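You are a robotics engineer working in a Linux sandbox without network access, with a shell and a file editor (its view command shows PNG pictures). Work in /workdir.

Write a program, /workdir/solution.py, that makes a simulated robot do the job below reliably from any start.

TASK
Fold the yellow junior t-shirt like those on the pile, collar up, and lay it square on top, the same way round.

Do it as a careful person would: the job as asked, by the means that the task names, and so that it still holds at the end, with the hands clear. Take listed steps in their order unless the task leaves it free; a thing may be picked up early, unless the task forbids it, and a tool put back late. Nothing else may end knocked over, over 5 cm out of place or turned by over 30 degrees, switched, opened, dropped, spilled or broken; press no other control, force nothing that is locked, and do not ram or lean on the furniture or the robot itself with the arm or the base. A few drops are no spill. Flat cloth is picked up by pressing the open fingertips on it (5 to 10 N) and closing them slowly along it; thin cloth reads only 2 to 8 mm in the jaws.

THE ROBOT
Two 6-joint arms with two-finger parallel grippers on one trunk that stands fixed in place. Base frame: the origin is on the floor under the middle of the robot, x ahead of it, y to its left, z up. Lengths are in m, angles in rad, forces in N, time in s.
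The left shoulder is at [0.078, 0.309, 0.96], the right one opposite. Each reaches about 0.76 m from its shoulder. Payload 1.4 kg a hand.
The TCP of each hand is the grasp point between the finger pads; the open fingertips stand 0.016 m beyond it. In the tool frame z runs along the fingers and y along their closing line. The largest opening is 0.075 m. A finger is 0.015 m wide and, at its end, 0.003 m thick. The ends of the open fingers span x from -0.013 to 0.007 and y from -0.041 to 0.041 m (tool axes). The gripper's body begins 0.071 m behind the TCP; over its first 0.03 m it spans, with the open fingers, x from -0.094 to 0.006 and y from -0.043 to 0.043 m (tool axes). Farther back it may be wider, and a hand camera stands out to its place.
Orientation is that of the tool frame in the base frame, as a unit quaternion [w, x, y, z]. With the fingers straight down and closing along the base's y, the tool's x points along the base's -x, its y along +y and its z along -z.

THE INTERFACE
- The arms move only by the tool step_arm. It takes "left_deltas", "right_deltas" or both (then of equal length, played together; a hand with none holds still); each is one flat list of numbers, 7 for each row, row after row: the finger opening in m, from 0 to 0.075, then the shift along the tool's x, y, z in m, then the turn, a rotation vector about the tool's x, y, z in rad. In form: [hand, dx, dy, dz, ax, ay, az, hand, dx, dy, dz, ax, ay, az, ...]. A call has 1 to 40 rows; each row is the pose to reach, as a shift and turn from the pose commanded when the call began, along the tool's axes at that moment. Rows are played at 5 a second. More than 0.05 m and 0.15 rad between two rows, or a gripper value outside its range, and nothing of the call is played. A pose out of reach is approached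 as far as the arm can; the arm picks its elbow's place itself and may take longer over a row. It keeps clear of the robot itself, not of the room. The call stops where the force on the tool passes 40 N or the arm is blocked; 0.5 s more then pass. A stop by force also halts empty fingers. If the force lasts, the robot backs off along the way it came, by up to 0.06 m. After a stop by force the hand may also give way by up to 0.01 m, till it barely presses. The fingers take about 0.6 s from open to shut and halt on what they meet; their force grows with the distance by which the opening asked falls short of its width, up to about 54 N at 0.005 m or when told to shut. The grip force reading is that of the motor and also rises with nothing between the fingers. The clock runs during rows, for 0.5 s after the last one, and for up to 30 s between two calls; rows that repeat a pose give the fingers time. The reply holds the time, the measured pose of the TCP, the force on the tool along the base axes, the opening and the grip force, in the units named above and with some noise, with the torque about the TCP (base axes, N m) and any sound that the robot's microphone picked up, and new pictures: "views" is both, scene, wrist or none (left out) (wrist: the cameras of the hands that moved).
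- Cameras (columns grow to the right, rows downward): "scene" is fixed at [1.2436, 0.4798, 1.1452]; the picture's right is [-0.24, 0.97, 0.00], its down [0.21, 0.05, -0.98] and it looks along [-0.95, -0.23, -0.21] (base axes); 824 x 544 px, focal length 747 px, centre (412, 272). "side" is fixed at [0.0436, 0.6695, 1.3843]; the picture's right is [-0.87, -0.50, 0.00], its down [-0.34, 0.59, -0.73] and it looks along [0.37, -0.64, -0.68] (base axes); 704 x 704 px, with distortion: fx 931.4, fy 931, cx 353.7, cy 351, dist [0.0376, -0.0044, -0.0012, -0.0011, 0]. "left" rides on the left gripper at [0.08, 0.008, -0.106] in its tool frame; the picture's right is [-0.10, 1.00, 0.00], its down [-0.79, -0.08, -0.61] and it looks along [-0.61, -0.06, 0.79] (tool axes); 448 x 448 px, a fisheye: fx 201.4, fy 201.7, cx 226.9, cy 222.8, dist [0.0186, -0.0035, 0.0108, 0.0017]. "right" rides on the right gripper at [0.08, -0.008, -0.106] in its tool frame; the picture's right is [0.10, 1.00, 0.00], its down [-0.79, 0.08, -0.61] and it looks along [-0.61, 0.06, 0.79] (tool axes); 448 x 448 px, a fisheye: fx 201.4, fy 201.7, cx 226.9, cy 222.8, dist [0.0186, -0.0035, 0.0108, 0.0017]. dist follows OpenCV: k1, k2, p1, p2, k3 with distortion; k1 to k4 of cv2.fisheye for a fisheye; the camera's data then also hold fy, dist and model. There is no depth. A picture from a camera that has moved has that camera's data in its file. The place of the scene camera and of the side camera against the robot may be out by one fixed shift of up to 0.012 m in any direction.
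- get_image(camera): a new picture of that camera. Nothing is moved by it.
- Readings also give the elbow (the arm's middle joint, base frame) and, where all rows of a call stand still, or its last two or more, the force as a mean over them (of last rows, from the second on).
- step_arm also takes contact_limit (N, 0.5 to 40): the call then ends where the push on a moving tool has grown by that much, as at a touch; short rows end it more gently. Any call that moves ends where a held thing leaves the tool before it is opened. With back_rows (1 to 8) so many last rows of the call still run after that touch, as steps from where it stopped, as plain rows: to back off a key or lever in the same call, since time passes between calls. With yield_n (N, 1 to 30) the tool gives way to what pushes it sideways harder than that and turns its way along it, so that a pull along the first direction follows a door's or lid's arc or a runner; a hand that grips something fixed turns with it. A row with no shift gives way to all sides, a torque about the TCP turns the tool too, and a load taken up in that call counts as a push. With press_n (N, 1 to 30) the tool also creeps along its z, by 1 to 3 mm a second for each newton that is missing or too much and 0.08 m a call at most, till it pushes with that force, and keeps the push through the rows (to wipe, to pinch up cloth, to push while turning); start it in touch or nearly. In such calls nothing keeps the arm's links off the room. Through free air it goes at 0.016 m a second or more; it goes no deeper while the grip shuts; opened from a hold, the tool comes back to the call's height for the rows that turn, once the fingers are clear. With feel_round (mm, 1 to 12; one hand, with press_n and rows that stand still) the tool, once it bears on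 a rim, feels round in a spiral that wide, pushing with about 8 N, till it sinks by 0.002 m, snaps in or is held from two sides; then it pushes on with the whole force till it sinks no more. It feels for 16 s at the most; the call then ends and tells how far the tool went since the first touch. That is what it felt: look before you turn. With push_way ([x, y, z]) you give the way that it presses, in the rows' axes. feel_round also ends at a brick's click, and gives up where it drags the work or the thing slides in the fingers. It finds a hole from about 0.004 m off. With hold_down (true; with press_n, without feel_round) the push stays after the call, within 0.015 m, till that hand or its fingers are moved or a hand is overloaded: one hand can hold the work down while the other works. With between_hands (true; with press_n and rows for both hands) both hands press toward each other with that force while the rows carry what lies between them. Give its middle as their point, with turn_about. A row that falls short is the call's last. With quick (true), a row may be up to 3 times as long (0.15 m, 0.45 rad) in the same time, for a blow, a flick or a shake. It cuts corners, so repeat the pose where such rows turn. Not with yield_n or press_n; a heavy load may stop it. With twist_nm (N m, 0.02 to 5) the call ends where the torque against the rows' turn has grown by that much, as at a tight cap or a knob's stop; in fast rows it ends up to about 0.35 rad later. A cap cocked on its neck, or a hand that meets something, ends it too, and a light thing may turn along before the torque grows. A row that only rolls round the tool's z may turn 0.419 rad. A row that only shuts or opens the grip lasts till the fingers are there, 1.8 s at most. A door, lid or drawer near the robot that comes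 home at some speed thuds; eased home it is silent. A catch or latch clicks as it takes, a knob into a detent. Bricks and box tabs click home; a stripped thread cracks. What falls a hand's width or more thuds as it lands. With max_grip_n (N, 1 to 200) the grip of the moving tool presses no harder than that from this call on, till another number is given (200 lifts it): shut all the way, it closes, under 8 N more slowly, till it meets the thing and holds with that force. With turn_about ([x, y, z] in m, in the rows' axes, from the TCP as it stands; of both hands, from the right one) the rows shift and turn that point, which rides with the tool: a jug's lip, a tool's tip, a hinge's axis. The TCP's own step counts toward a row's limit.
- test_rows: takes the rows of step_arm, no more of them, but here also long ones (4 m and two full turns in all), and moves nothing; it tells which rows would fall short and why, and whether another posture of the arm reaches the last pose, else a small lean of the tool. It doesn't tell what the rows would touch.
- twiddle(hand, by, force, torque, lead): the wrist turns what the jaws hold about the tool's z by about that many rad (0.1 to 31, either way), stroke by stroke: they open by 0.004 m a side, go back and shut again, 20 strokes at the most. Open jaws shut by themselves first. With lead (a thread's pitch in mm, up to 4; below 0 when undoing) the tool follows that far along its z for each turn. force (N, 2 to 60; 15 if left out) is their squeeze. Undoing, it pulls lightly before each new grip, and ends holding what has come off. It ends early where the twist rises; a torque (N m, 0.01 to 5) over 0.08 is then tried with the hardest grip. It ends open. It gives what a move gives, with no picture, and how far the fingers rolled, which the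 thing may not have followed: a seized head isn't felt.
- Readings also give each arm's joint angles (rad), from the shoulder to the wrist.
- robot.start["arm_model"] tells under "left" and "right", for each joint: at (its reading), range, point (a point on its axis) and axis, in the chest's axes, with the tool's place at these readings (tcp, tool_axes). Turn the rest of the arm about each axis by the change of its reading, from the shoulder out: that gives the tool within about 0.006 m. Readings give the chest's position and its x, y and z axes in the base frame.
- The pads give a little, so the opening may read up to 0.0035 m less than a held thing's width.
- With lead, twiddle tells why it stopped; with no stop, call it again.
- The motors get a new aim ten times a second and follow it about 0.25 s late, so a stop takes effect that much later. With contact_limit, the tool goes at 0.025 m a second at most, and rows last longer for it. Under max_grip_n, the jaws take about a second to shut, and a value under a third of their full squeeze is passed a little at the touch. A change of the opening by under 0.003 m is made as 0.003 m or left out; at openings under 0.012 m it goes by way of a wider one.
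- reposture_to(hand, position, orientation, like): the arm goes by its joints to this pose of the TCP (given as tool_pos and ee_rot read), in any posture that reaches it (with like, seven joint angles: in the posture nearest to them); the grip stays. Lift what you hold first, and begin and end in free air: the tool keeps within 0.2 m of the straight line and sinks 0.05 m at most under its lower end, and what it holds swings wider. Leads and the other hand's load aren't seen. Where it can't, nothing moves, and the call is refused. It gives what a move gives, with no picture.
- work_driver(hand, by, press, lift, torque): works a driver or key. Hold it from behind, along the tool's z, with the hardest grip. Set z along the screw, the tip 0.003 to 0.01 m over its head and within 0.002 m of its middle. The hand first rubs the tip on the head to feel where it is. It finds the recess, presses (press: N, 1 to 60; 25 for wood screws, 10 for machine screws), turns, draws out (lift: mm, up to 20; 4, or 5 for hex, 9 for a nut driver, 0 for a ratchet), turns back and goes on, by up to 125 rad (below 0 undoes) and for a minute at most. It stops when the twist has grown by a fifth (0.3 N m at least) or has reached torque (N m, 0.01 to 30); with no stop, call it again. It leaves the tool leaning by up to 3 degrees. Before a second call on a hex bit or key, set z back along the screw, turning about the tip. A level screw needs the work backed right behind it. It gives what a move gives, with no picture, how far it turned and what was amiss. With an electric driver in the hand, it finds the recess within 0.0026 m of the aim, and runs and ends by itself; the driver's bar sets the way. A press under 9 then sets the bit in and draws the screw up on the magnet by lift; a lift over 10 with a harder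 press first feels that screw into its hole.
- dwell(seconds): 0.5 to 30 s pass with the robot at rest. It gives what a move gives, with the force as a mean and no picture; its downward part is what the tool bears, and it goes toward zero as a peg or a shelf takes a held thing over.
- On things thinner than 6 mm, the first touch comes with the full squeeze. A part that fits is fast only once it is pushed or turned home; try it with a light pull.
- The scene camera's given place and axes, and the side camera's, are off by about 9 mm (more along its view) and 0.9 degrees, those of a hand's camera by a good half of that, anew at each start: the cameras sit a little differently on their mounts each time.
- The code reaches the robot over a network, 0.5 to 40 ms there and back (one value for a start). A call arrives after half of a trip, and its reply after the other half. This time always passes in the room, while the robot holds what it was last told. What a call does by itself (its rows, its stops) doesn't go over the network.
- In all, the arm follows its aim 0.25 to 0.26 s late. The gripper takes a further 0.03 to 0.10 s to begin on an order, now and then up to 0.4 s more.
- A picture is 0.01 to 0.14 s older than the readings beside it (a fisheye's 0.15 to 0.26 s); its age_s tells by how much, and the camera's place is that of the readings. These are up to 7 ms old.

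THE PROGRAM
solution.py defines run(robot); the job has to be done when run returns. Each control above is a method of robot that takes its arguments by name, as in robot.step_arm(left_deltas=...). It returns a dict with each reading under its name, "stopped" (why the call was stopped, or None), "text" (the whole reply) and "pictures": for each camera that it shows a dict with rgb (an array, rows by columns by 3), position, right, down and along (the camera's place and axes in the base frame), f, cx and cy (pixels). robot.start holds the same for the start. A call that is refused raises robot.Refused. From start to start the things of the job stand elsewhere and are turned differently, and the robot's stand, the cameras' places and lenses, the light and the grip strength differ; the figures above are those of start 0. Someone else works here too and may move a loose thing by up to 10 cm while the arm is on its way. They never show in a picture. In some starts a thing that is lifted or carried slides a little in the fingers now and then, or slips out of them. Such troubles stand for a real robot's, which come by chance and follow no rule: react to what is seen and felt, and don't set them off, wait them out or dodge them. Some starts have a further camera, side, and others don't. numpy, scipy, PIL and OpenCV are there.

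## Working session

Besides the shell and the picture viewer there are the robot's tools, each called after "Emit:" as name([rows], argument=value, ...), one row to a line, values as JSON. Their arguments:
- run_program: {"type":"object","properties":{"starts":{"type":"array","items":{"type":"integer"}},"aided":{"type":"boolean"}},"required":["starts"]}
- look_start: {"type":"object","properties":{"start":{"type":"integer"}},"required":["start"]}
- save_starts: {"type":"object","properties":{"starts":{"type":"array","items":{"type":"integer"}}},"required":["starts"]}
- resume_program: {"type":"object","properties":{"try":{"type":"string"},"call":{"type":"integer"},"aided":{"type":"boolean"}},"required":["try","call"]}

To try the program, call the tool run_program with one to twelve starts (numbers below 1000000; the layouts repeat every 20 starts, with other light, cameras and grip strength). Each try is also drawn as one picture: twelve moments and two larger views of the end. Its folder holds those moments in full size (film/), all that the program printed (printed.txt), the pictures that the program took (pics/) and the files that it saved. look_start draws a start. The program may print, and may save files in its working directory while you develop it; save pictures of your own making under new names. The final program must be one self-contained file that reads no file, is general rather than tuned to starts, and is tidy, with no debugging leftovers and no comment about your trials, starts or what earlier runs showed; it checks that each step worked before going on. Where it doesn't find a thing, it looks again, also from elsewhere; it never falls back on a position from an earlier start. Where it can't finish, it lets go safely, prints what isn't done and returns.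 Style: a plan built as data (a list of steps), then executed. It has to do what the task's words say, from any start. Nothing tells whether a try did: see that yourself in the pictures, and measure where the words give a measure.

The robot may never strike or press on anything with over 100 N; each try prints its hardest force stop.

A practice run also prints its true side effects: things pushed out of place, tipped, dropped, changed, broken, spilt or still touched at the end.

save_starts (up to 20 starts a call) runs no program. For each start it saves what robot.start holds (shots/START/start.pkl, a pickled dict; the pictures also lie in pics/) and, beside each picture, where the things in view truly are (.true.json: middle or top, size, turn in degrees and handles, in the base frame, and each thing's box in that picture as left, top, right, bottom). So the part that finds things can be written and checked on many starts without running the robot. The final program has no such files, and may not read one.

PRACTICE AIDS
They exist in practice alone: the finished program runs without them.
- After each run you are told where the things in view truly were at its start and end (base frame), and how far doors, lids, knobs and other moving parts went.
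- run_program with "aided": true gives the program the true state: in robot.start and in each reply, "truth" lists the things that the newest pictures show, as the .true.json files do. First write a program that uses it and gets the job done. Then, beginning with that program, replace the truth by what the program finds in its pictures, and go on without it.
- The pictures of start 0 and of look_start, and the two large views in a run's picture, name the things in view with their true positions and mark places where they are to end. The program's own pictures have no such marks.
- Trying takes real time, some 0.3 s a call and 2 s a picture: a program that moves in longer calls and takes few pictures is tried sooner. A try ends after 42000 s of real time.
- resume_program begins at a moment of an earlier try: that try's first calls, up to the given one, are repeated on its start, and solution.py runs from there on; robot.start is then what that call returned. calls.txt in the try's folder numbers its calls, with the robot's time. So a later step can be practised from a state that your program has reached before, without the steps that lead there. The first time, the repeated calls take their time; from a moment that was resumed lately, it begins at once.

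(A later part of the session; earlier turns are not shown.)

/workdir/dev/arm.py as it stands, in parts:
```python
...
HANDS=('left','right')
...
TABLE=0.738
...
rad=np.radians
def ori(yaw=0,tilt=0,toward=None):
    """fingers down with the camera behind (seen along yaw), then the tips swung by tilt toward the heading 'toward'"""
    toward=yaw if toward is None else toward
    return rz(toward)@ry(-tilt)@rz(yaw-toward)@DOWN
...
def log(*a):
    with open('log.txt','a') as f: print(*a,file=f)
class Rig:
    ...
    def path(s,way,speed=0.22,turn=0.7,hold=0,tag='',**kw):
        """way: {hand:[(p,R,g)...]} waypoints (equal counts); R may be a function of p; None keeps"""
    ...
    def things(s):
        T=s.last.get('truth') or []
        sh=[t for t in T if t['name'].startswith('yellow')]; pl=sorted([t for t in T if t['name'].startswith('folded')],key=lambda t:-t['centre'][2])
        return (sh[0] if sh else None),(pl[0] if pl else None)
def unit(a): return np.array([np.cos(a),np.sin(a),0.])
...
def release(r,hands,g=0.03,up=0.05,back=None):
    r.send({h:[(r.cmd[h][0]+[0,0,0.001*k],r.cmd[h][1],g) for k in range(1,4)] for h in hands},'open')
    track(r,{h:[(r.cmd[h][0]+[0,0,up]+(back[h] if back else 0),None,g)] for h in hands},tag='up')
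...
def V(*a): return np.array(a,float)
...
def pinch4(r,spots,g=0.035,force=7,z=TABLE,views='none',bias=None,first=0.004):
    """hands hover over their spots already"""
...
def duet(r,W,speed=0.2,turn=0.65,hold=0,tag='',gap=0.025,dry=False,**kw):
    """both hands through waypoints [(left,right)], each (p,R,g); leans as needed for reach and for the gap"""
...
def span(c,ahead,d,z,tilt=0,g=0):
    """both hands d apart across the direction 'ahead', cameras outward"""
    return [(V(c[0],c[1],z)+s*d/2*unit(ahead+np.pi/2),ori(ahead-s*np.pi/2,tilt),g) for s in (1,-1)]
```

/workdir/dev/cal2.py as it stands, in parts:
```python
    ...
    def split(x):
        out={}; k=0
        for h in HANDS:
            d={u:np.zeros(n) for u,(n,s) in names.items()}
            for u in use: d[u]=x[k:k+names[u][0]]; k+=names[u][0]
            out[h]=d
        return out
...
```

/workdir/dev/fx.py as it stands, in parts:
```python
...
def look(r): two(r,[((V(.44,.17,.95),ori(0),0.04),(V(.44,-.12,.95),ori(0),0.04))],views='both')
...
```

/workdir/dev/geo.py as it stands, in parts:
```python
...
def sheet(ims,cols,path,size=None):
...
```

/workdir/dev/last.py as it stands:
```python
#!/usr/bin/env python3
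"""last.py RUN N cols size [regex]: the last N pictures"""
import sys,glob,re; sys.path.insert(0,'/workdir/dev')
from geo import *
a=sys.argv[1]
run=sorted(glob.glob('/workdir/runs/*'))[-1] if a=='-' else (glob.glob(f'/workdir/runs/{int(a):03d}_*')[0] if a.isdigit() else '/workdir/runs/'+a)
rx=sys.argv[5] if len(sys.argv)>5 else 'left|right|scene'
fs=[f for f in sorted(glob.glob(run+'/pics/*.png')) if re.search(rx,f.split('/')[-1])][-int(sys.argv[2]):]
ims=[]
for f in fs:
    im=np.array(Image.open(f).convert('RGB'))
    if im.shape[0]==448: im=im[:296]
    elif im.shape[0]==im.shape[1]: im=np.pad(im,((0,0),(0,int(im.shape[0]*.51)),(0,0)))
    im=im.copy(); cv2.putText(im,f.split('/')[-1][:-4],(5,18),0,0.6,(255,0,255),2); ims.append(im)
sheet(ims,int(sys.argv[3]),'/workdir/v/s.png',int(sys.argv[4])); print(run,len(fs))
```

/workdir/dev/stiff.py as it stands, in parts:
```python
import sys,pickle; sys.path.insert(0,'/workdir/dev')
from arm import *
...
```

Emit:
resume_program(try="032_start16", call=36, aided=true)

```text
start 16: the program ran to its end; ended at 142 s after 19 calls; force stops 0; side effects: none; picture: runs/045_start16/film.png
truly, at the start (base frame, m): yellow junior t-shirt middle [0.409, -0.032, 0.77], its own corners (two of the hem, then the upper outer ends) [[0.375, -0.045, 0.742], [0.421, -0.053, 0.742], [0.47, -0.1, 0.741], [0.378, 0.058, 0.741]], the middle of its top edge [0.466, 0.0, 0.741], 21% lying open; folded yellow t-shirt middle [0.485, -0.338, 0.792], turned -94.0 degrees; folded yellow t-shirt middle [0.484, -0.34, 0.771], turned -92.0 degrees; folded yellow t-shirt middle [0.49, -0.347, 0.75], turned -95.0 degrees
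truly, at the end (base frame, m): yellow junior t-shirt middle [0.525, 0.047, 0.764], its own corners (two of the hem, then the upper outer ends) [[0.594, 0.072, 0.758], [0.56, 0.148, 0.743], [0.591, 0.034, 0.746], [0.544, 0.088, 0.762]], the middle of its top edge [0.592, 0.086, 0.789], 17% lying open; folded yellow t-shirt middle [0.485, -0.338, 0.792], turned -94.0 degrees; folded yellow t-shirt middle [0.484, -0.34, 0.771], turned -92.0 degrees; folded yellow t-shirt middle [0.49, -0.347, 0.75], turned -95.0 degrees
```

```bash
cd /workdir; cut -c1-330 runs/045*/log.txt | tail -62;  tail -1 runs/045*/calls.txt; rm -f v/s.png; python dev/last.py - 18 3 480
```

```text
     right [ 0.611 -0.018  0.798] err [ -2.  -1. -10.] rot 0.8 F [4.3, 1.2, -0.4] open 0.03 0.0
      T own [[0.404, 0.215, 0.744], [0.637, 0.019, 0.747], [0.6, -0.102, 0.747], [0.345, 0.131, 0.747]] neck [0.548, 0.108, 0.768] open 0.51 top 0.781
[5]  t=113.5 real=3 rows=19 stop=None
     left [0.439 0.171 0.941] err [-1.  1. -9.] rot 1.5 F [0.1, -0.6, -1.5] open 0.0402 0.1
     right [ 0.44  -0.119  0.945] err [-0.  1. -5.] rot 1.2 F [5.5, 2.8, 2.4] open 0.04 0.1
{'name': 'yellow junior t-shirt', 'centre': [0.466, 0.031, 0.748], 'corners': [[0.404, 0.215, 0.744], [0.284, 0.073, 0.745], [0.567, -0.15, 0.748], [0.647, 0.015, 0.744]], 'top_z': 0.781, 'own_corners': [[0.404, 0.215, 0.744], [0.637, 0.019, 0.747], [0.6, -0.102, 0.747], [0.345, 0.131, 0.747]], 'lies_open': 0.51, 'neck': [0.548,
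[6]  t=117.8 real=2 rows=18 stop=None
     left [0.465 0.151 0.821] err [ 0. -1.  3.] rot 0.6 F [-0.9, -0.6, -0.3] open 0.0402 0.1
     right [0.339 0.025 0.823] err [2. 0. 5.] rot 0.9 F [-1.8, -2.0, 1.6] open 0.04 0.1
[7] hover t=118.7 real=0 rows=3 stop=None
     left [0.464 0.146 0.781] err [ 4. -0. 13.] rot 1.8 F [3.0, -1.5, 1.6] open 0.0402 0.1
     right [0.345 0.033 0.775] err [2. 3. 7.] rot 0.8 F [0.0, 0.0, 2.4] open 0.04 0.0
     ! left hand out of reach, approached as far as the arm can: row 2 (row 2: joint 6 at its end (1 is at the shoulder); short by 0.005 m and 0.017 rad)
[8] down t=119.8 real=4 rows=4 stop=None
     left [0.461 0.146 0.761] err [ 2. -0. 19.] rot 1.6 F [-3.0, 1.6, 1.0] open 0.0402 0.0
     right [0.345 0.033 0.752] err [ 4.  6. 18.] rot 1.0 F [0.2, -0.2, 2.2] open 0.04 0.0
     ! left hand out of reach, approached as far as the arm can: row 3 (row 3: joint 6 at its end (1 is at the shoulder); short by 0.01 m and 0.017 rad)
      T own [[0.404, 0.215, 0.744], [0.637, 0.019, 0.747], [0.6, -0.102, 0.747], [0.345, 0.131, 0.746]] neck [0.55, 0.111, 0.763] open 0.51 top 0.775
[9] down t=121.0 real=8 rows=3 stop=None
     left [0.461 0.144 0.748] err [ 2. -2. 14.] rot 1.4 F [0.7, 1.0, 3.1] open 0.0402 1.0
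     ! left hand out of reach, approached as far as the arm can: row 3 (row 3: joint 6 at its end (1 is at the shoulder); short by 0.009 m and 0.017 rad)
      T own [[0.404, 0.215, 0.743], [0.637, 0.019, 0.747], [0.6, -0.102, 0.747], [0.345, 0.131, 0.746]] neck [0.546, 0.107, 0.765] open 0.51 top 0.776
[10] down t=121.9 real=7 rows=2 stop=None
     left [0.461 0.144 0.747] err [ 2. -2. 21.] rot 1.5 F [-3.0, 1.1, 8.0] open 0.0402 0.5
     ! left hand out of reach, approached as far as the arm can: row 2 (row 2: joint 6 at its end (1 is at the shoulder); short by 0.012 m and 0.017 rad)
      T own [[0.405, 0.215, 0.743], [0.637, 0.019, 0.747], [0.6, -0.102, 0.747], [0.345, 0.131, 0.747]] neck [0.546, 0.107, 0.764] open 0.51 top 0.776
[11] down t=123.0 real=9 rows=3 stop=None
     left [0.461 0.144 0.746] err [ 2. -3. 28.] rot 1.5 F [-4.7, 2.6, 15.9] open 0.0404 0.2
     ! left hand out of reach, approached as far as the arm can: row 3 (row 3: joint 6 at its end (1 is at the shoulder); short by 0.01 m and 0.017 rad)
[12] down t=124.7 real=14 rows=4 stop=None
     left [0.462 0.144 0.745] err [ 2. -3. 35.] rot 2.3 F [-4.0, 3.6, 23.2] open 0.0402 0.9
     ! left hand out of reach, approached as far as the arm can: row 3 (row 3: joint 6 at its end (1 is at the shoulder); short by 0.009 m and 0.017 rad)
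      T own [[0.406, 0.216, 0.743], [0.637, 0.02, 0.746], [0.6, -0.102, 0.747], [0.346, 0.131, 0.747]] neck [0.548, 0.111, 0.763] open 0.52 top 0.776
[13] close t=125.4 real=8 rows=8 stop=None
     left [0.462 0.144 0.745] err [ 15. -10.  19.] rot 3.4 F [-0.5, 1.4, 25.5] open 0.04 0.8
     right [0.344 0.033 0.752] err [21. 25. 25.] rot 6.3 F [3.5, 4.0, 3.8] open 0.04 0.0
     ! left hand out of reach, approached as far as the arm can: row 1 (row 1: joint 6 at its end (1 is at the shoulder); short by 0.008 m and 0.017 rad)
[14]  t=129.3 real=27 rows=16 stop=None
     left [0.521 0.087 0.992] err [ -8.  -1. -76.] rot 4.0 F [3.23, -1.22, 0.28] open 0.0046 45.7
     right [ 0.4  -0.04  1.08] err [-1. -1. 12.] rot 3.1 F [-3.68, -2.08, -3.17] open 0.0002 0.2
      T own [[0.553, 0.104, 0.915], [0.574, 0.121, 0.799], [0.604, 0.004, 0.748], [0.517, 0.109, 0.879]] neck [0.568, 0.073, 0.946] open 0.18 top 1.014
[15]  t=131.9 real=22 rows=10 stop=None
     left [ 0.632 -0.034  0.847] err [-16.  -2. -61.] rot 2.4 F [-6.7, 3.1, 1.5] open 0.0044 44.6
     right [ 0.524 -0.155  0.925] err [ 3.  4. 17.] rot 2.7 F [-3.3, -0.4, 0.1] open 0.0002 0.1
      T own [[0.643, 0.017, 0.794], [0.586, 0.1, 0.749], [0.614, 0.001, 0.748], [0.585, 0.041, 0.777]] neck [0.662, -0.021, 0.805] open 0.2 top 0.868
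[16]  t=135.4 real=37 rows=14 stop=None
     left [0.508 0.109 0.75 ] err [ 47. -47.  -8.] rot 14.7 F [2.8, -3.2, 15.8] open 0.004 41.8
     right [0.346 0.04  0.777] err [12. 12. 19.] rot 3.2 F [1.5, 1.0, 0.7] open 0.0002 0.1
      T own [[0.585, 0.08, 0.768], [0.555, 0.14, 0.742], [0.59, 0.035, 0.746], [0.541, 0.094, 0.751]] neck [0.57, 0.089, 0.784] open 0.15 top 0.81
[17] open t=136.8 real=16 rows=3 stop=None
     left [0.497 0.125 0.743] err [ 36. -31. -18.] rot 11.0 F [2.0, -1.1, 12.8] open 0.0298 0.1
     right [0.345 0.04  0.776] err [11. 12. 15.] rot 3.0 F [0.5, 0.7, -0.4] open 0.0304 0.0
      T own [[0.584, 0.081, 0.769], [0.556, 0.147, 0.743], [0.591, 0.034, 0.747], [0.542, 0.092, 0.753]] neck [0.566, 0.096, 0.783] open 0.15 top 0.812
[18] up t=137.7 real=8 rows=2 stop=None
     left [0.452 0.147 0.745] err [ -9.  -8. -66.] rot 3.0 F [3.0, -1.1, -0.2] open 0.0298 0.1
     right [0.339 0.032 0.814] err [5. 4. 3.] rot 1.8 F [-2.6, -2.4, -2.1] open 0.0304 0.0
      T own [[0.594, 0.071, 0.758], [0.56, 0.148, 0.743], [0.591, 0.034, 0.746], [0.544, 0.088, 0.763]] neck [0.592, 0.081, 0.789] open 0.17 top 0.82
[19]  t=141.7 real=17 rows=17 stop=None
     left [0.433 0.165 0.882] err [ -7.  -5. -68.] rot 3.5 F [4.3, -2.1, -0.3] open 0.0398 0.0
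     right [ 0.442 -0.119  0.954] err [2. 1. 4.] rot 1.6 F [-1.5, -0.6, -1.6] open 0.0402 0.1
      T own [[0.594, 0.072, 0.758], [0.56, 0.148, 0.743], [0.591, 0.034, 0.746], [0.544, 0.088, 0.762]] neck [0.592, 0.086, 0.789] open 0.17 top 0.819
{'name': 'yellow junior t-shirt', 'centre': [0.525, 0.047, 0.764], 'corners': [[0.556, 0.159, 0.742], [0.43, 0.042, 0.75], [0.47, -0.041, 0.763], [0.635, 0.077, 0.756]], 'top_z': 0.819, 'own_corners': [[0.594, 0.072, 0.758], [0.56, 0.148, 0.743], [0.591, 0.034, 0.746], [0.544, 0.088, 0.762]], 'lies_open': 0.17, 'neck': [0.592, 0
55 141.7 s step_arm
/workdir/runs/045_start16 18
```

View /workdir/v/s.png

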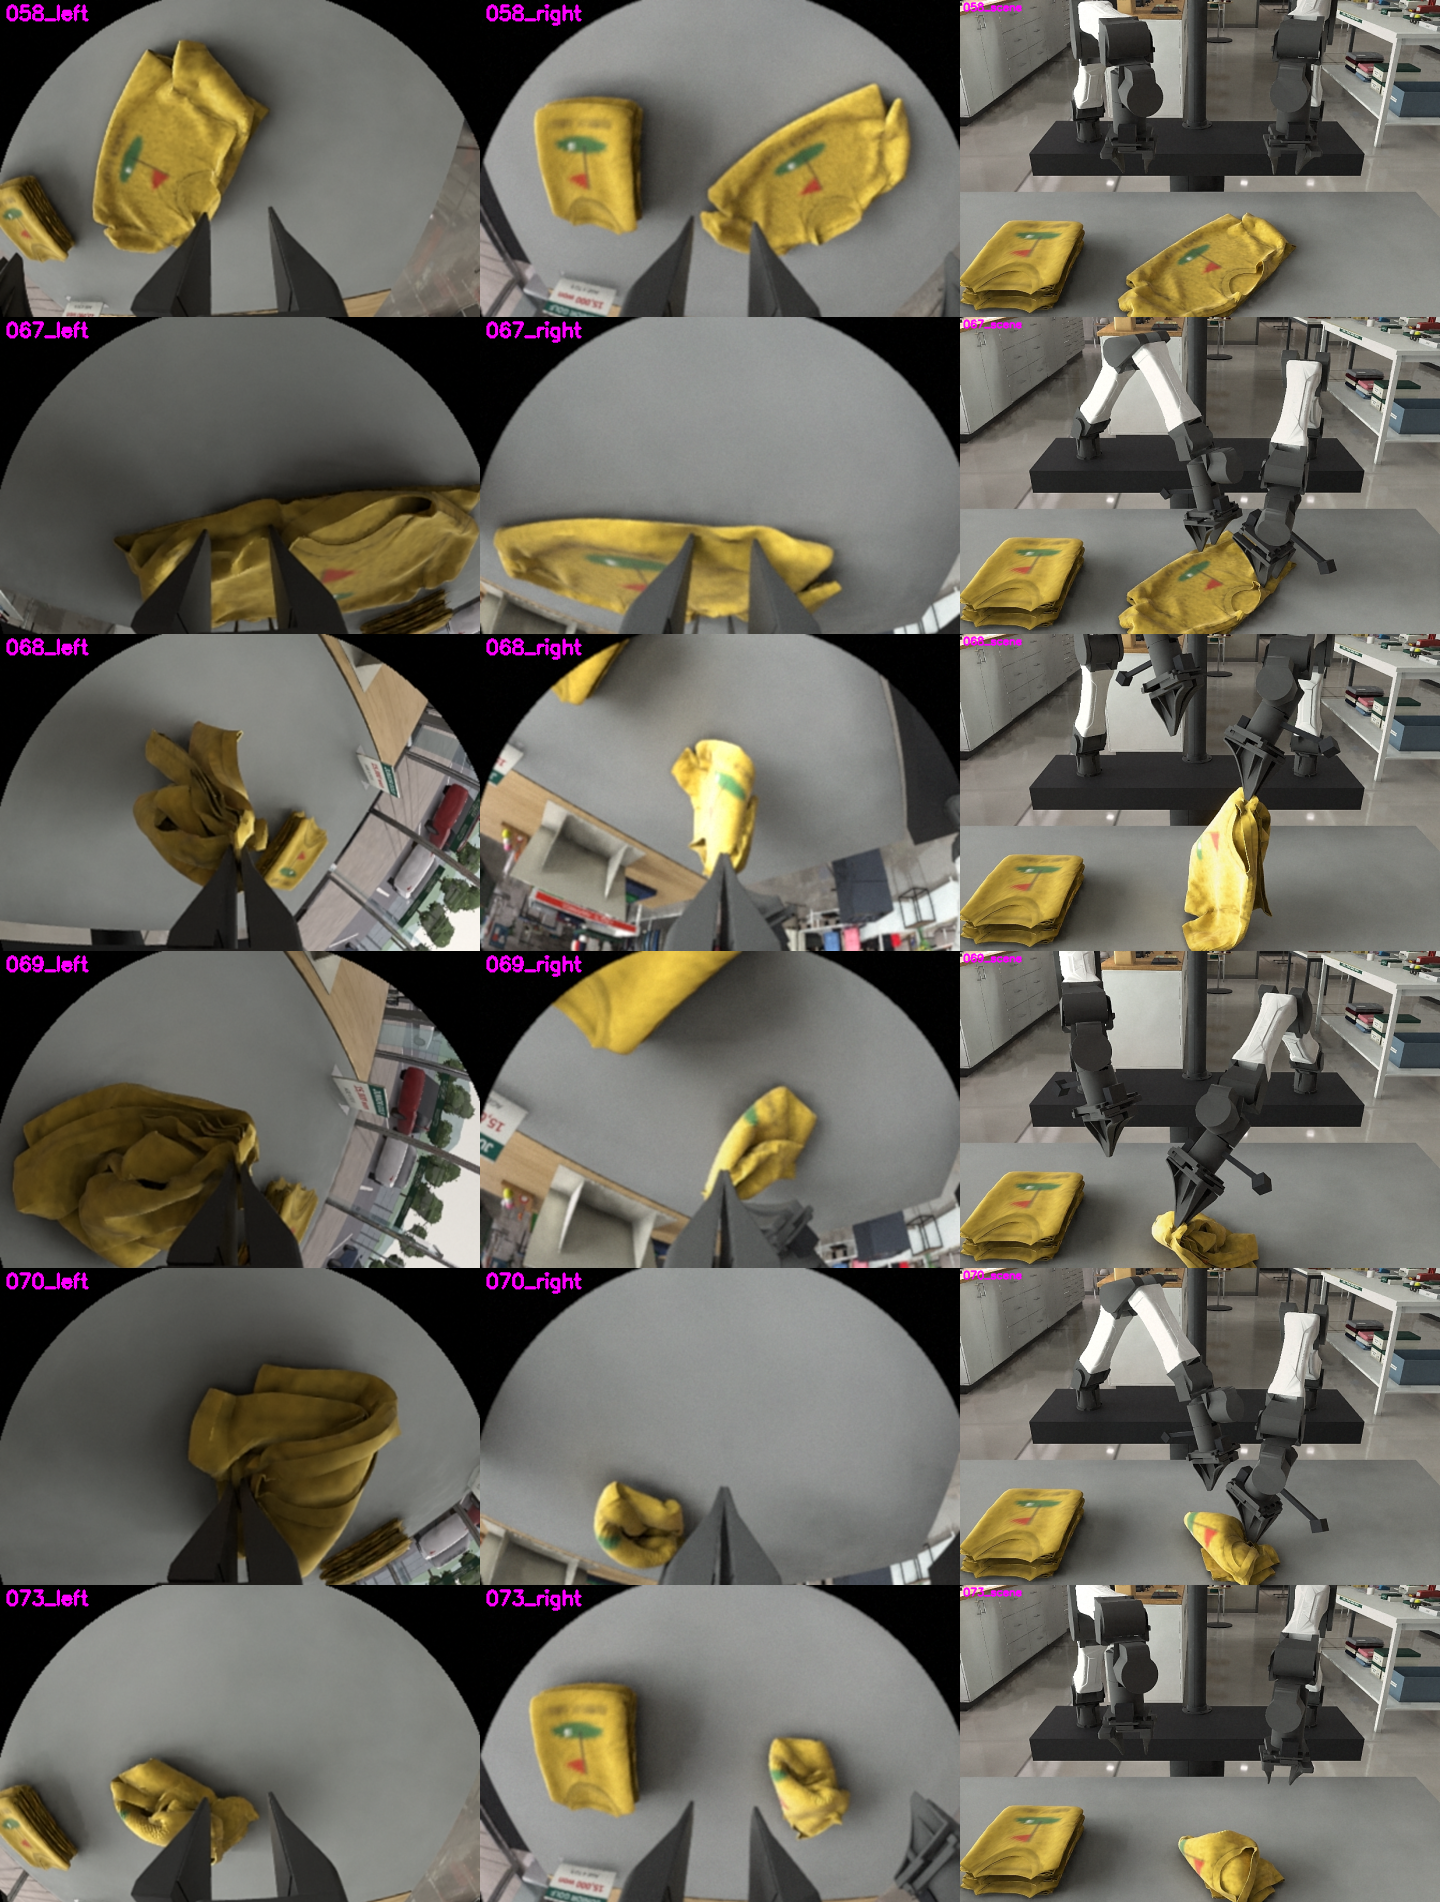

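```bash
cd /workdir
cat > solution.py <<'E'
import sys; sys.path.insert(0,'/workdir/dev')
from fx import *
def run(robot):
    r=Rig(robot)
    th=rad(45); u=unit(th); v=unit(th+np.pi/2)
    N=V(.548,.108,0); M=N-.118*u
    A=th-np.pi/2
    F=lambda l,h,d=.165,t=22,g=0:span(M+l*v,A,d,TABLE+h,rad(t),g)
    w=F(.09,0); w[0]=(w[0][0],ori(rad(-122),rad(22)),0)
    duet(r,[[(p+[0,0,.08],R,.045) for p,R,g in w]])
    if pinch4(r,{'left':w[0][:2],'right':w[1][:2]},g=.045,views='both')<0.001: raise RuntimeError('miss')
    duet(r,[F(.08,.05,.17),F(0,.2,.175),F(.0,.33,.18)],speed=.15,hold=3,views='both')
    duet(r,[F(-.04,.27,.18),F(-.13,.21,.18),F(-.17,.17,.18)],speed=.12,views='both')
    duet(r,[F(-.11,.15,.18),F(.04,.07,.18),F(.095,.02,.18)],speed=.12,views='both')
    release(r,HANDS)
    look(r); log(r.things()[0])
E
```

```text
(no output)
```

Emit:
resume_program(try="045_start16", call=41, aided=true)

```text
start 16: the program ran to its end; ended at 139 s after 10 calls; force stops 0; side effects: none; picture: runs/046_start16/film.png
truly, at the start (base frame, m): yellow junior t-shirt middle [0.409, -0.032, 0.77], its own corners (two of the hem, then the upper outer ends) [[0.375, -0.045, 0.742], [0.421, -0.053, 0.742], [0.47, -0.1, 0.741], [0.378, 0.058, 0.741]], the middle of its top edge [0.466, 0.0, 0.741], 21% lying open; folded yellow t-shirt middle [0.485, -0.338, 0.792], turned -94.0 degrees; folded yellow t-shirt middle [0.484, -0.34, 0.771], turned -92.0 degrees; folded yellow t-shirt middle [0.49, -0.347, 0.75], turned -95.0 degrees
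truly, at the end (base frame, m): yellow junior t-shirt middle [0.451, 0.001, 0.757], its own corners (two of the hem, then the upper outer ends) [[0.386, -0.074, 0.751], [0.385, 0.01, 0.742], [0.512, 0.019, 0.748], [0.502, 0.059, 0.746]], the middle of its top edge [0.537, 0.117, 0.762], 35% lying open; folded yellow t-shirt middle [0.485, -0.338, 0.792], turned -94.0 degrees; folded yellow t-shirt middle [0.484, -0.34, 0.771], turned -92.0 degrees; folded yellow t-shirt middle [0.49, -0.347, 0.75], turned -95.0 degrees
```

```bash
cd /workdir; cut -c1-330 runs/046*/log.txt | grep -v "T own";  tail -1 runs/046*/calls.txt; rm -f v/s.png; python dev/last.py - 15 3 480
```

```text
restored 0.0003808243488648047 /workdir/runs/045_start16/state.pkl
[1]  t=117.6 real=2 rows=17 stop=None
     left [0.458 0.146 0.82 ] err [-2. -0.  2.] rot 0.6 F [-3.2, 0.4, -0.4] open 0.0452 0.0
     right [0.344 0.033 0.824] err [2. 3. 6.] rot 1.0 F [-0.5, -0.2, 1.7] open 0.0452 0.1
[2] hover t=118.7 real=2 rows=3 stop=None
     left [0.461 0.145 0.775] err [ 2. -1.  7.] rot 0.7 F [0.1, -1.2, 1.3] open 0.0452 0.0
     right [0.345 0.033 0.774] err [2. 4. 6.] rot 1.0 F [1.0, 0.8, 1.8] open 0.0452 0.1
[3] down t=119.8 real=8 rows=3 stop=None
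     left [0.461 0.146 0.747] err [ 3. -2. 11.] rot 0.8 F [-3.2, 0.3, 5.2] open 0.0452 0.8
     right [0.346 0.034 0.751] err [ 5.  8. 15.] rot 1.7 F [-0.2, -1.0, 8.3] open 0.045 0.0
[4] close t=123.1 real=39 rows=8 stop=None
     left [0.455 0.15  0.745] err [13. -7. 21.] rot 2.9 F [-1.2, -0.3, 8.3] open 0.0028 49.5
     right [0.342 0.036 0.75 ] err [19. 29. 24.] rot 7.0 F [0.8, 0.7, 8.5] open 0.0022 49.8
[5]  t=127.0 real=36 rows=16 stop=None
     left [0.526 0.09  1.054] err [ -2.   2. -14.] rot 2.5 F [0.03, -0.48, -1.12] open 0.0028 49.7
     right [ 0.405 -0.035  1.067] err [ 4.  4. -1.] rot 0.2 F [-2.5, -1.45, -3.09] open 0.0022 49.8
[6]  t=129.6 real=21 rows=10 stop=None
     left [ 0.649 -0.027  0.914] err [0. 5. 6.] rot 0.4 F [-5.0, 2.7, 0.2] open 0.0028 50.3
     right [ 0.522 -0.158  0.914] err [1. 1. 6.] rot 1.0 F [-3.1, -1.3, -0.7] open 0.0022 49.9
[7]  t=133.1 real=32 rows=14 stop=None
     left [0.459 0.151 0.752] err [-2. -4. -6.] rot 0.7 F [-0.5, -0.2, -0.6] open 0.0026 50.4
     right [0.338 0.03  0.765] err [5. 2. 7.] rot 0.9 F [0.2, -0.9, 2.2] open 0.0022 49.8
[8] open t=134.4 real=11 rows=3 stop=None
     left [0.457 0.152 0.753] err [-4. -4. -8.] rot 0.9 F [0.7, -0.3, -1.1] open 0.0296 0.0
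     right [0.338 0.03  0.765] err [4. 2. 4.] rot 0.8 F [0.3, -0.7, 0.5] open 0.0302 0.0
[9] up t=135.4 real=6 rows=2 stop=None
     left [0.456 0.152 0.802] err [-5. -3. -9.] rot 1.0 F [-0.4, -0.6, -2.1] open 0.0296 0.1
     right [0.334 0.025 0.804] err [-0. -3. -7.] rot 1.0 F [0.3, -0.2, -1.4] open 0.0302 0.0
[10]  t=139.3 real=6 rows=17 stop=None
     left [0.439 0.168 0.942] err [-1. -2. -8.] rot 1.3 F [4.8, -1.5, 0.4] open 0.0396 0.1
     right [ 0.44  -0.121  0.944] err [-0. -1. -6.] rot 1.0 F [-1.2, -0.1, -1.6] open 0.0402 0.1
{'name': 'yellow junior t-shirt', 'centre': [0.451, 0.001, 0.757], 'corners': [[0.473, 0.169, 0.753], [0.329, 0.012, 0.752], [0.369, -0.117, 0.769], [0.606, 0.031, 0.763]], 'top_z': 0.814, 'own_corners': [[0.386, -0.074, 0.751], [0.385, 0.01, 0.742], [0.512, 0.019, 0.748], [0.502, 0.059, 0.746]], 'lies_open': 0.35, 'neck': [0.53
51 139.3 s step_arm
/workdir/runs/046_start16 15
```

View /workdir/v/s.png

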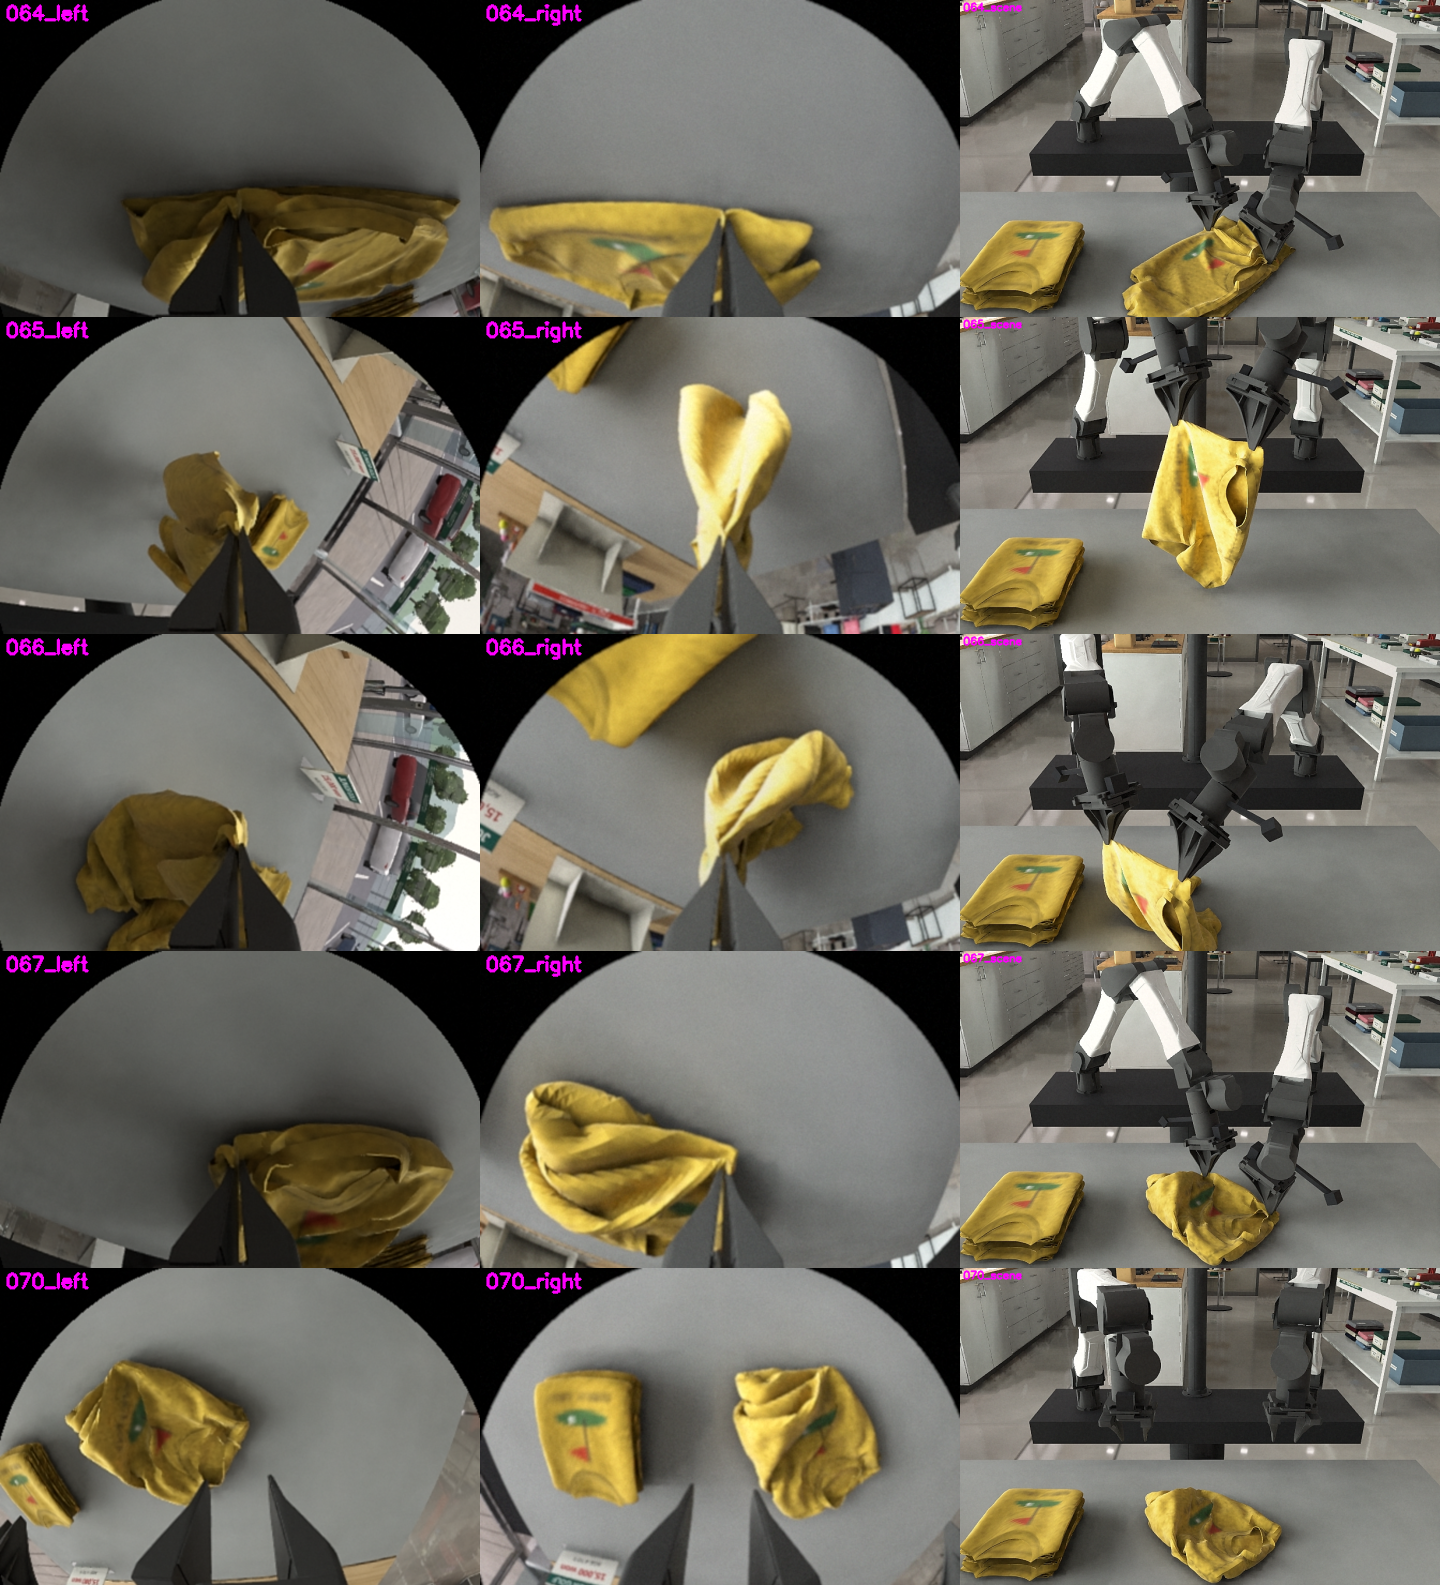

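```bash
cd /workdir
cat > solution.py <<'E'
import sys,os; sys.path.insert(0,'/workdir/dev')
from fx import *
def run(robot):
    r=Rig(robot); n=int(os.path.basename(os.getcwd())[:3])
    g,f={47:(.045,20),48:(.07,8),49:(.07,20)}[n]
    th=rad(45); u=unit(th); v=unit(th+np.pi/2)
    N=V(.548,.108,0); M=N-.118*u
    A=th-np.pi/2
    F=lambda l,h,d=.165,t=22,g=0:span(M+l*v,A,d,TABLE+h,rad(t),g)
    w=F(.09,0); w[0]=(w[0][0],ori(rad(-122),rad(22)),0)
    duet(r,[[(p+[0,0,.08],R,g) for p,R,_ in w]])
    pinch4(r,{'left':w[0][:2],'right':w[1][:2]},g=g,force=f,views='wrist')
    duet(r,[F(.08,.05,.17),F(.04,.12,.175)],speed=.15,views='both')
E
```

```text
(no output)
```

Emit:
resume_program(try="045_start16", call=41, aided=true)

```text
start 16: the program ran to its end; ended at 125 s after 5 calls; force stops 0; side effects: junior tee is still touched; picture: runs/047_start16/film.png
truly, at the start (base frame, m): yellow junior t-shirt middle [0.409, -0.032, 0.77], its own corners (two of the hem, then the upper outer ends) [[0.375, -0.045, 0.742], [0.421, -0.053, 0.742], [0.47, -0.1, 0.741], [0.378, 0.058, 0.741]], the middle of its top edge [0.466, 0.0, 0.741], 21% lying open; folded yellow t-shirt middle [0.485, -0.338, 0.792], turned -94.0 degrees; folded yellow t-shirt middle [0.484, -0.34, 0.771], turned -92.0 degrees; folded yellow t-shirt middle [0.49, -0.347, 0.75], turned -95.0 degrees
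truly, at the end (base frame, m): yellow junior t-shirt middle [0.473, 0.011, 0.778], its own corners (two of the hem, then the upper outer ends) [[0.429, 0.13, 0.742], [0.614, 0.03, 0.746], [0.596, -0.104, 0.748], [0.426, 0.072, 0.76]], the middle of its top edge [0.542, 0.107, 0.779], 36% lying open; folded yellow t-shirt middle [0.485, -0.338, 0.792], turned -94.0 degrees; folded yellow t-shirt middle [0.484, -0.34, 0.771], turned -92.0 degrees; folded yellow t-shirt middle [0.49, -0.347, 0.75], turned -95.0 degrees
```

Emit:
resume_program(try="045_start16", call=41, aided=true)

```text
start 16: the program ran to its end; ended at 126 s after 5 calls; force stops 0; side effects: junior tee is still touched; picture: runs/048_start16/film.png
truly, at the start (base frame, m): yellow junior t-shirt middle [0.409, -0.032, 0.77], its own corners (two of the hem, then the upper outer ends) [[0.375, -0.045, 0.742], [0.421, -0.053, 0.742], [0.47, -0.1, 0.741], [0.378, 0.058, 0.741]], the middle of its top edge [0.466, 0.0, 0.741], 21% lying open; folded yellow t-shirt middle [0.485, -0.338, 0.792], turned -94.0 degrees; folded yellow t-shirt middle [0.484, -0.34, 0.771], turned -92.0 degrees; folded yellow t-shirt middle [0.49, -0.347, 0.75], turned -95.0 degrees
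truly, at the end (base frame, m): yellow junior t-shirt middle [0.473, 0.017, 0.786], its own corners (two of the hem, then the upper outer ends) [[0.494, 0.13, 0.768], [0.61, 0.032, 0.746], [0.592, -0.099, 0.749], [0.433, 0.096, 0.746]], the middle of its top edge [0.53, 0.093, 0.805], 33% lying open; folded yellow t-shirt middle [0.485, -0.338, 0.792], turned -94.0 degrees; folded yellow t-shirt middle [0.484, -0.34, 0.771], turned -92.0 degrees; folded yellow t-shirt middle [0.49, -0.347, 0.75], turned -95.0 degrees
```

Emit:
resume_program(try="045_start16", call=41, aided=true)

```text
start 16: the program ran to its end; ended at 126 s after 5 calls; force stops 0; side effects: junior tee is still touched; picture: runs/049_start16/film.png
truly, at the start (base frame, m): yellow junior t-shirt middle [0.409, -0.032, 0.77], its own corners (two of the hem, then the upper outer ends) [[0.375, -0.045, 0.742], [0.421, -0.053, 0.742], [0.47, -0.1, 0.741], [0.378, 0.058, 0.741]], the middle of its top edge [0.466, 0.0, 0.741], 21% lying open; folded yellow t-shirt middle [0.485, -0.338, 0.792], turned -94.0 degrees; folded yellow t-shirt middle [0.484, -0.34, 0.771], turned -92.0 degrees; folded yellow t-shirt middle [0.49, -0.347, 0.75], turned -95.0 degrees
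truly, at the end (base frame, m): yellow junior t-shirt middle [0.472, 0.021, 0.787], its own corners (two of the hem, then the upper outer ends) [[0.503, 0.118, 0.773], [0.605, 0.048, 0.747], [0.597, -0.092, 0.749], [0.435, 0.101, 0.749]], the middle of its top edge [0.53, 0.103, 0.799], 33% lying open; folded yellow t-shirt middle [0.485, -0.338, 0.792], turned -94.0 degrees; folded yellow t-shirt middle [0.484, -0.34, 0.771], turned -92.0 degrees; folded yellow t-shirt middle [0.49, -0.347, 0.75], turned -95.0 degrees
```

```bash
cd /workdir; cat > dev/multi.py <<'E'
#!/usr/bin/env python3
"""multi.py runs(comma) N size [regex]: last N pictures of each run, one row each"""
import sys,glob,re; sys.path.insert(0,'/workdir/dev')
from geo import *
ims=[]; N=int(sys.argv[2]); rx=sys.argv[4] if len(sys.argv)>4 else 'left|right|scene'
for a in sys.argv[1].split(','):
    run=glob.glob(f'/workdir/runs/{int(a):03d}_*')[0]
    fs=[f for f in sorted(glob.glob(run+'/pics/*.png')) if re.search(rx,f.split('/')[-1])][-N:]
    for f in fs:
        im=np.array(Image.open(f).convert('RGB'))
        if im.shape[0]==448: im=im[:296]
        im=im.copy(); cv2.putText(im,a+':'+f.split('/')[-1][:-4],(5,18),0,0.6,(255,0,255),2); ims.append(im)
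    ims+=[np.zeros((296,448,3),np.uint8)]*(N-len(fs))
sheet(ims,N,'/workdir/v/s.png',int(sys.argv[3]))
E
for n in 047 048 049; do grep -A9 close runs/$n*/log.txt | cut -c1-170; done; rm -f v/s.png; python dev/multi.py 47,48,49 5 380
```

```text
[4] close t=123.2 real=38 rows=8 stop=None
     left [0.452 0.153 0.744] err [ 39. -19.  55.] rot 7.9 F [-2.5, -1.1, 22.6] open 0.0032 50.8
     right [0.336 0.035 0.745] err [46. 68. 57.] rot 16.1 F [-0.3, 1.4, 21.4] open 0.0046 48.0
      T own [[0.411, 0.214, 0.743], [0.622, 0.023, 0.746], [0.594, -0.105, 0.748], [0.35, 0.129, 0.748]] neck [0.513, 0.107, 0.764] open 0.48 top 0.779
[5]  t=125.3 real=25 rows=7 stop=None
     left [0.493 0.116 0.848] err [ -5.   1. -10.] rot 1.6 F [7.7, -2.8, 0.3] open 0.0028 49.7
     right [ 0.374 -0.008  0.848] err [ -0.   1. -10.] rot 0.5 F [-1.7, -0.8, -2.4] open 0.0044 47.4
      T own [[0.429, 0.13, 0.742], [0.614, 0.03, 0.746], [0.596, -0.104, 0.748], [0.426, 0.072, 0.76]] neck [0.542, 0.107, 0.779] open 0.36 top 0.863
[4] close t=123.8 real=46 rows=8 stop=None
     left [0.453 0.151 0.746] err [12. -6. 24.] rot 2.6 F [-2.1, -0.6, 9.3] open 0.0068 37.9
     right [0.341 0.037 0.75 ] err [20. 34. 27.] rot 8.1 F [-0.4, 1.5, 7.7] open 0.0048 48.2
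      T own [[0.418, 0.207, 0.743], [0.615, 0.028, 0.747], [0.593, -0.101, 0.749], [0.356, 0.124, 0.748]] neck [0.501, 0.114, 0.758] open 0.45 top 0.777
[5]  t=125.6 real=23 rows=6 stop=None
     left [0.488 0.116 0.844] err [-10.   1. -14.] rot 2.8 F [-3.8, 0.6, -1.9] open 0.0064 44.5
     right [ 0.376 -0.008  0.848] err [  2.   1. -10.] rot 0.4 F [0.2, 0.8, -2.5] open 0.0048 47.9
      T own [[0.494, 0.13, 0.768], [0.61, 0.032, 0.746], [0.592, -0.099, 0.749], [0.433, 0.096, 0.746]] neck [0.53, 0.093, 0.805] open 0.33 top 0.869
[4] close t=123.9 real=51 rows=8 stop=None
     left [0.448 0.156 0.744] err [ 35. -17.  55.] rot 7.0 F [-0.9, -1.1, 23.2] open 0.006 38.5
     right [0.336 0.036 0.746] err [46. 68. 57.] rot 16.2 F [-0.9, 1.1, 20.7] open 0.005 38.0
      T own [[0.416, 0.209, 0.742], [0.613, 0.044, 0.747], [0.596, -0.094, 0.749], [0.353, 0.127, 0.749]] neck [0.499, 0.122, 0.758] open 0.45 top 0.777
[5]  t=126.0 real=29 rows=7 stop=None
     left [0.489 0.117 0.843] err [ -9.   2. -15.] rot 2.9 F [5.6, -2.4, -0.8] open 0.0056 36.6
     right [ 0.375 -0.006  0.848] err [  0.   3. -10.] rot 0.5 F [0.1, 0.5, -2.4] open 0.0048 37.0
      T own [[0.503, 0.118, 0.773], [0.605, 0.048, 0.747], [0.597, -0.092, 0.749], [0.435, 0.101, 0.749]] neck [0.53, 0.103, 0.799] open 0.33 top 0.871
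```

View /workdir/v/s.png

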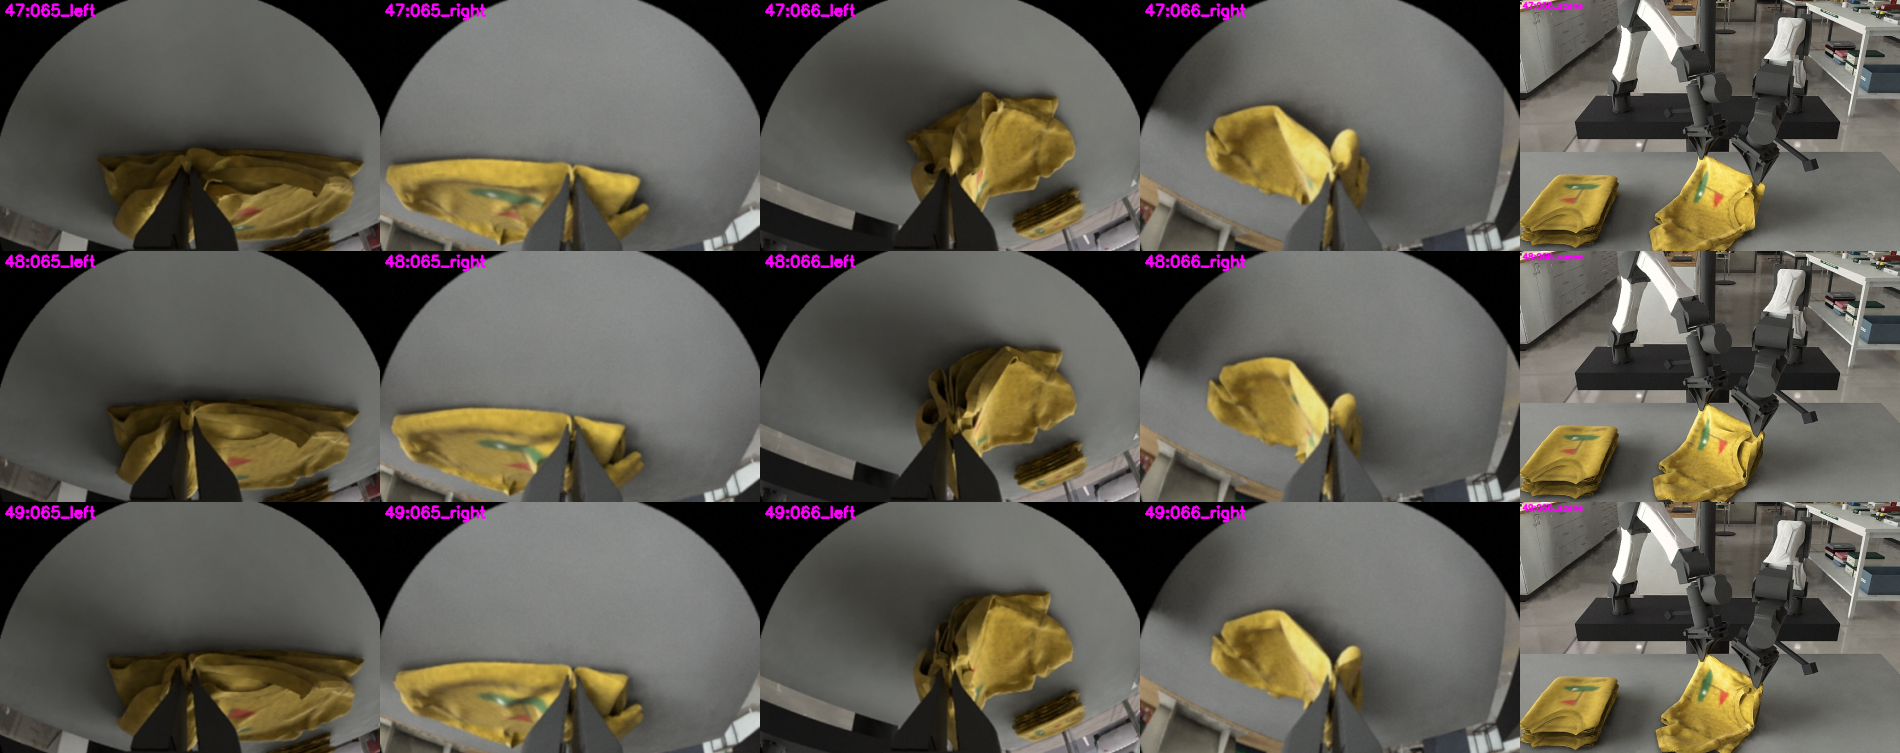

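```bash
cd /workdir
cat > solution.py <<'E'
import sys,os; sys.path.insert(0,'/workdir/dev')
from fx import *
def run(robot):
    r=Rig(robot); n=int(os.path.basename(os.getcwd())[:3])
    th=rad(45); u=unit(th); v=unit(th+np.pi/2)
    N=V(.548,.108,0); M=N-.118*u
    A=th-np.pi/2
    F=lambda l,h,d=.165,t=22,g=0:span(M+l*v,A,d,TABLE+h,rad(t),g)
    if n==50:
        duet(r,[F(.08,.05,.17),F(0.03,.12,.17),F(-.02,.135,.17)],speed=.12,views='both')
        duet(r,[F(-.01,.08,.17),F(.04,.04,.17),F(.075,.02,.17)],speed=.1,views='both')
    else:
        duet(r,[F(.08,.05,.17),F(0,.2,.17),F(.02,.30,.175)],speed=.15,hold=3,views='both')
        duet(r,[F(-.0,.24,.175),F(-.09,.19,.175),F(-.14,.14,.175)],speed=.12,views='both')
        duet(r,[F(-.1,.12,.175),F(.02,.06,.175),F(.07,.025,.175)],speed=.12,views='both')
    release(r,HANDS,g=.05)
    look(r); log(r.things()[0])
E
```

```text
(no output)
```

Emit:
resume_program(try="048_start16", call=45, aided=true)

```text
start 16: the program ran to its end; ended at 140 s after 5 calls; force stops 0; side effects: none; picture: runs/050_start16/film.png
truly, at the start (base frame, m): yellow junior t-shirt middle [0.409, -0.032, 0.77], its own corners (two of the hem, then the upper outer ends) [[0.375, -0.045, 0.742], [0.421, -0.053, 0.742], [0.47, -0.1, 0.741], [0.378, 0.058, 0.741]], the middle of its top edge [0.466, 0.0, 0.741], 21% lying open; folded yellow t-shirt middle [0.485, -0.338, 0.792], turned -94.0 degrees; folded yellow t-shirt middle [0.484, -0.34, 0.771], turned -92.0 degrees; folded yellow t-shirt middle [0.49, -0.347, 0.75], turned -95.0 degrees
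truly, at the end (base frame, m): yellow junior t-shirt middle [0.473, 0.021, 0.753], its own corners (two of the hem, then the upper outer ends) [[0.519, 0.104, 0.742], [0.613, 0.03, 0.746], [0.592, -0.101, 0.749], [0.471, 0.066, 0.741]], the middle of its top edge [0.542, 0.113, 0.774], 37% lying open; folded yellow t-shirt middle [0.485, -0.338, 0.792], turned -94.0 degrees; folded yellow t-shirt middle [0.484, -0.34, 0.771], turned -92.0 degrees; folded yellow t-shirt middle [0.49, -0.347, 0.75], turned -95.0 degrees
```

Emit:
resume_program(try="048_start16", call=45, aided=true)

```text
start 16: the program ran to its end; ended at 139 s after 6 calls; force stops 0; side effects: none; picture: runs/051_start16/film.png
truly, at the start (base frame, m): yellow junior t-shirt middle [0.409, -0.032, 0.77], its own corners (two of the hem, then the upper outer ends) [[0.375, -0.045, 0.742], [0.421, -0.053, 0.742], [0.47, -0.1, 0.741], [0.378, 0.058, 0.741]], the middle of its top edge [0.466, 0.0, 0.741], 21% lying open; folded yellow t-shirt middle [0.485, -0.338, 0.792], turned -94.0 degrees; folded yellow t-shirt middle [0.484, -0.34, 0.771], turned -92.0 degrees; folded yellow t-shirt middle [0.49, -0.347, 0.75], turned -95.0 degrees
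truly, at the end (base frame, m): yellow junior t-shirt middle [0.461, 0.035, 0.755], its own corners (two of the hem, then the upper outer ends) [[0.537, 0.089, 0.752], [0.526, 0.096, 0.743], [0.477, 0.047, 0.747], [0.505, 0.035, 0.75]], the middle of its top edge [0.543, 0.118, 0.752], 25% lying open; folded yellow t-shirt middle [0.485, -0.338, 0.792], turned -94.0 degrees; folded yellow t-shirt middle [0.484, -0.34, 0.771], turned -92.0 degrees; folded yellow t-shirt middle [0.49, -0.347, 0.75], turned -95.0 degrees
```

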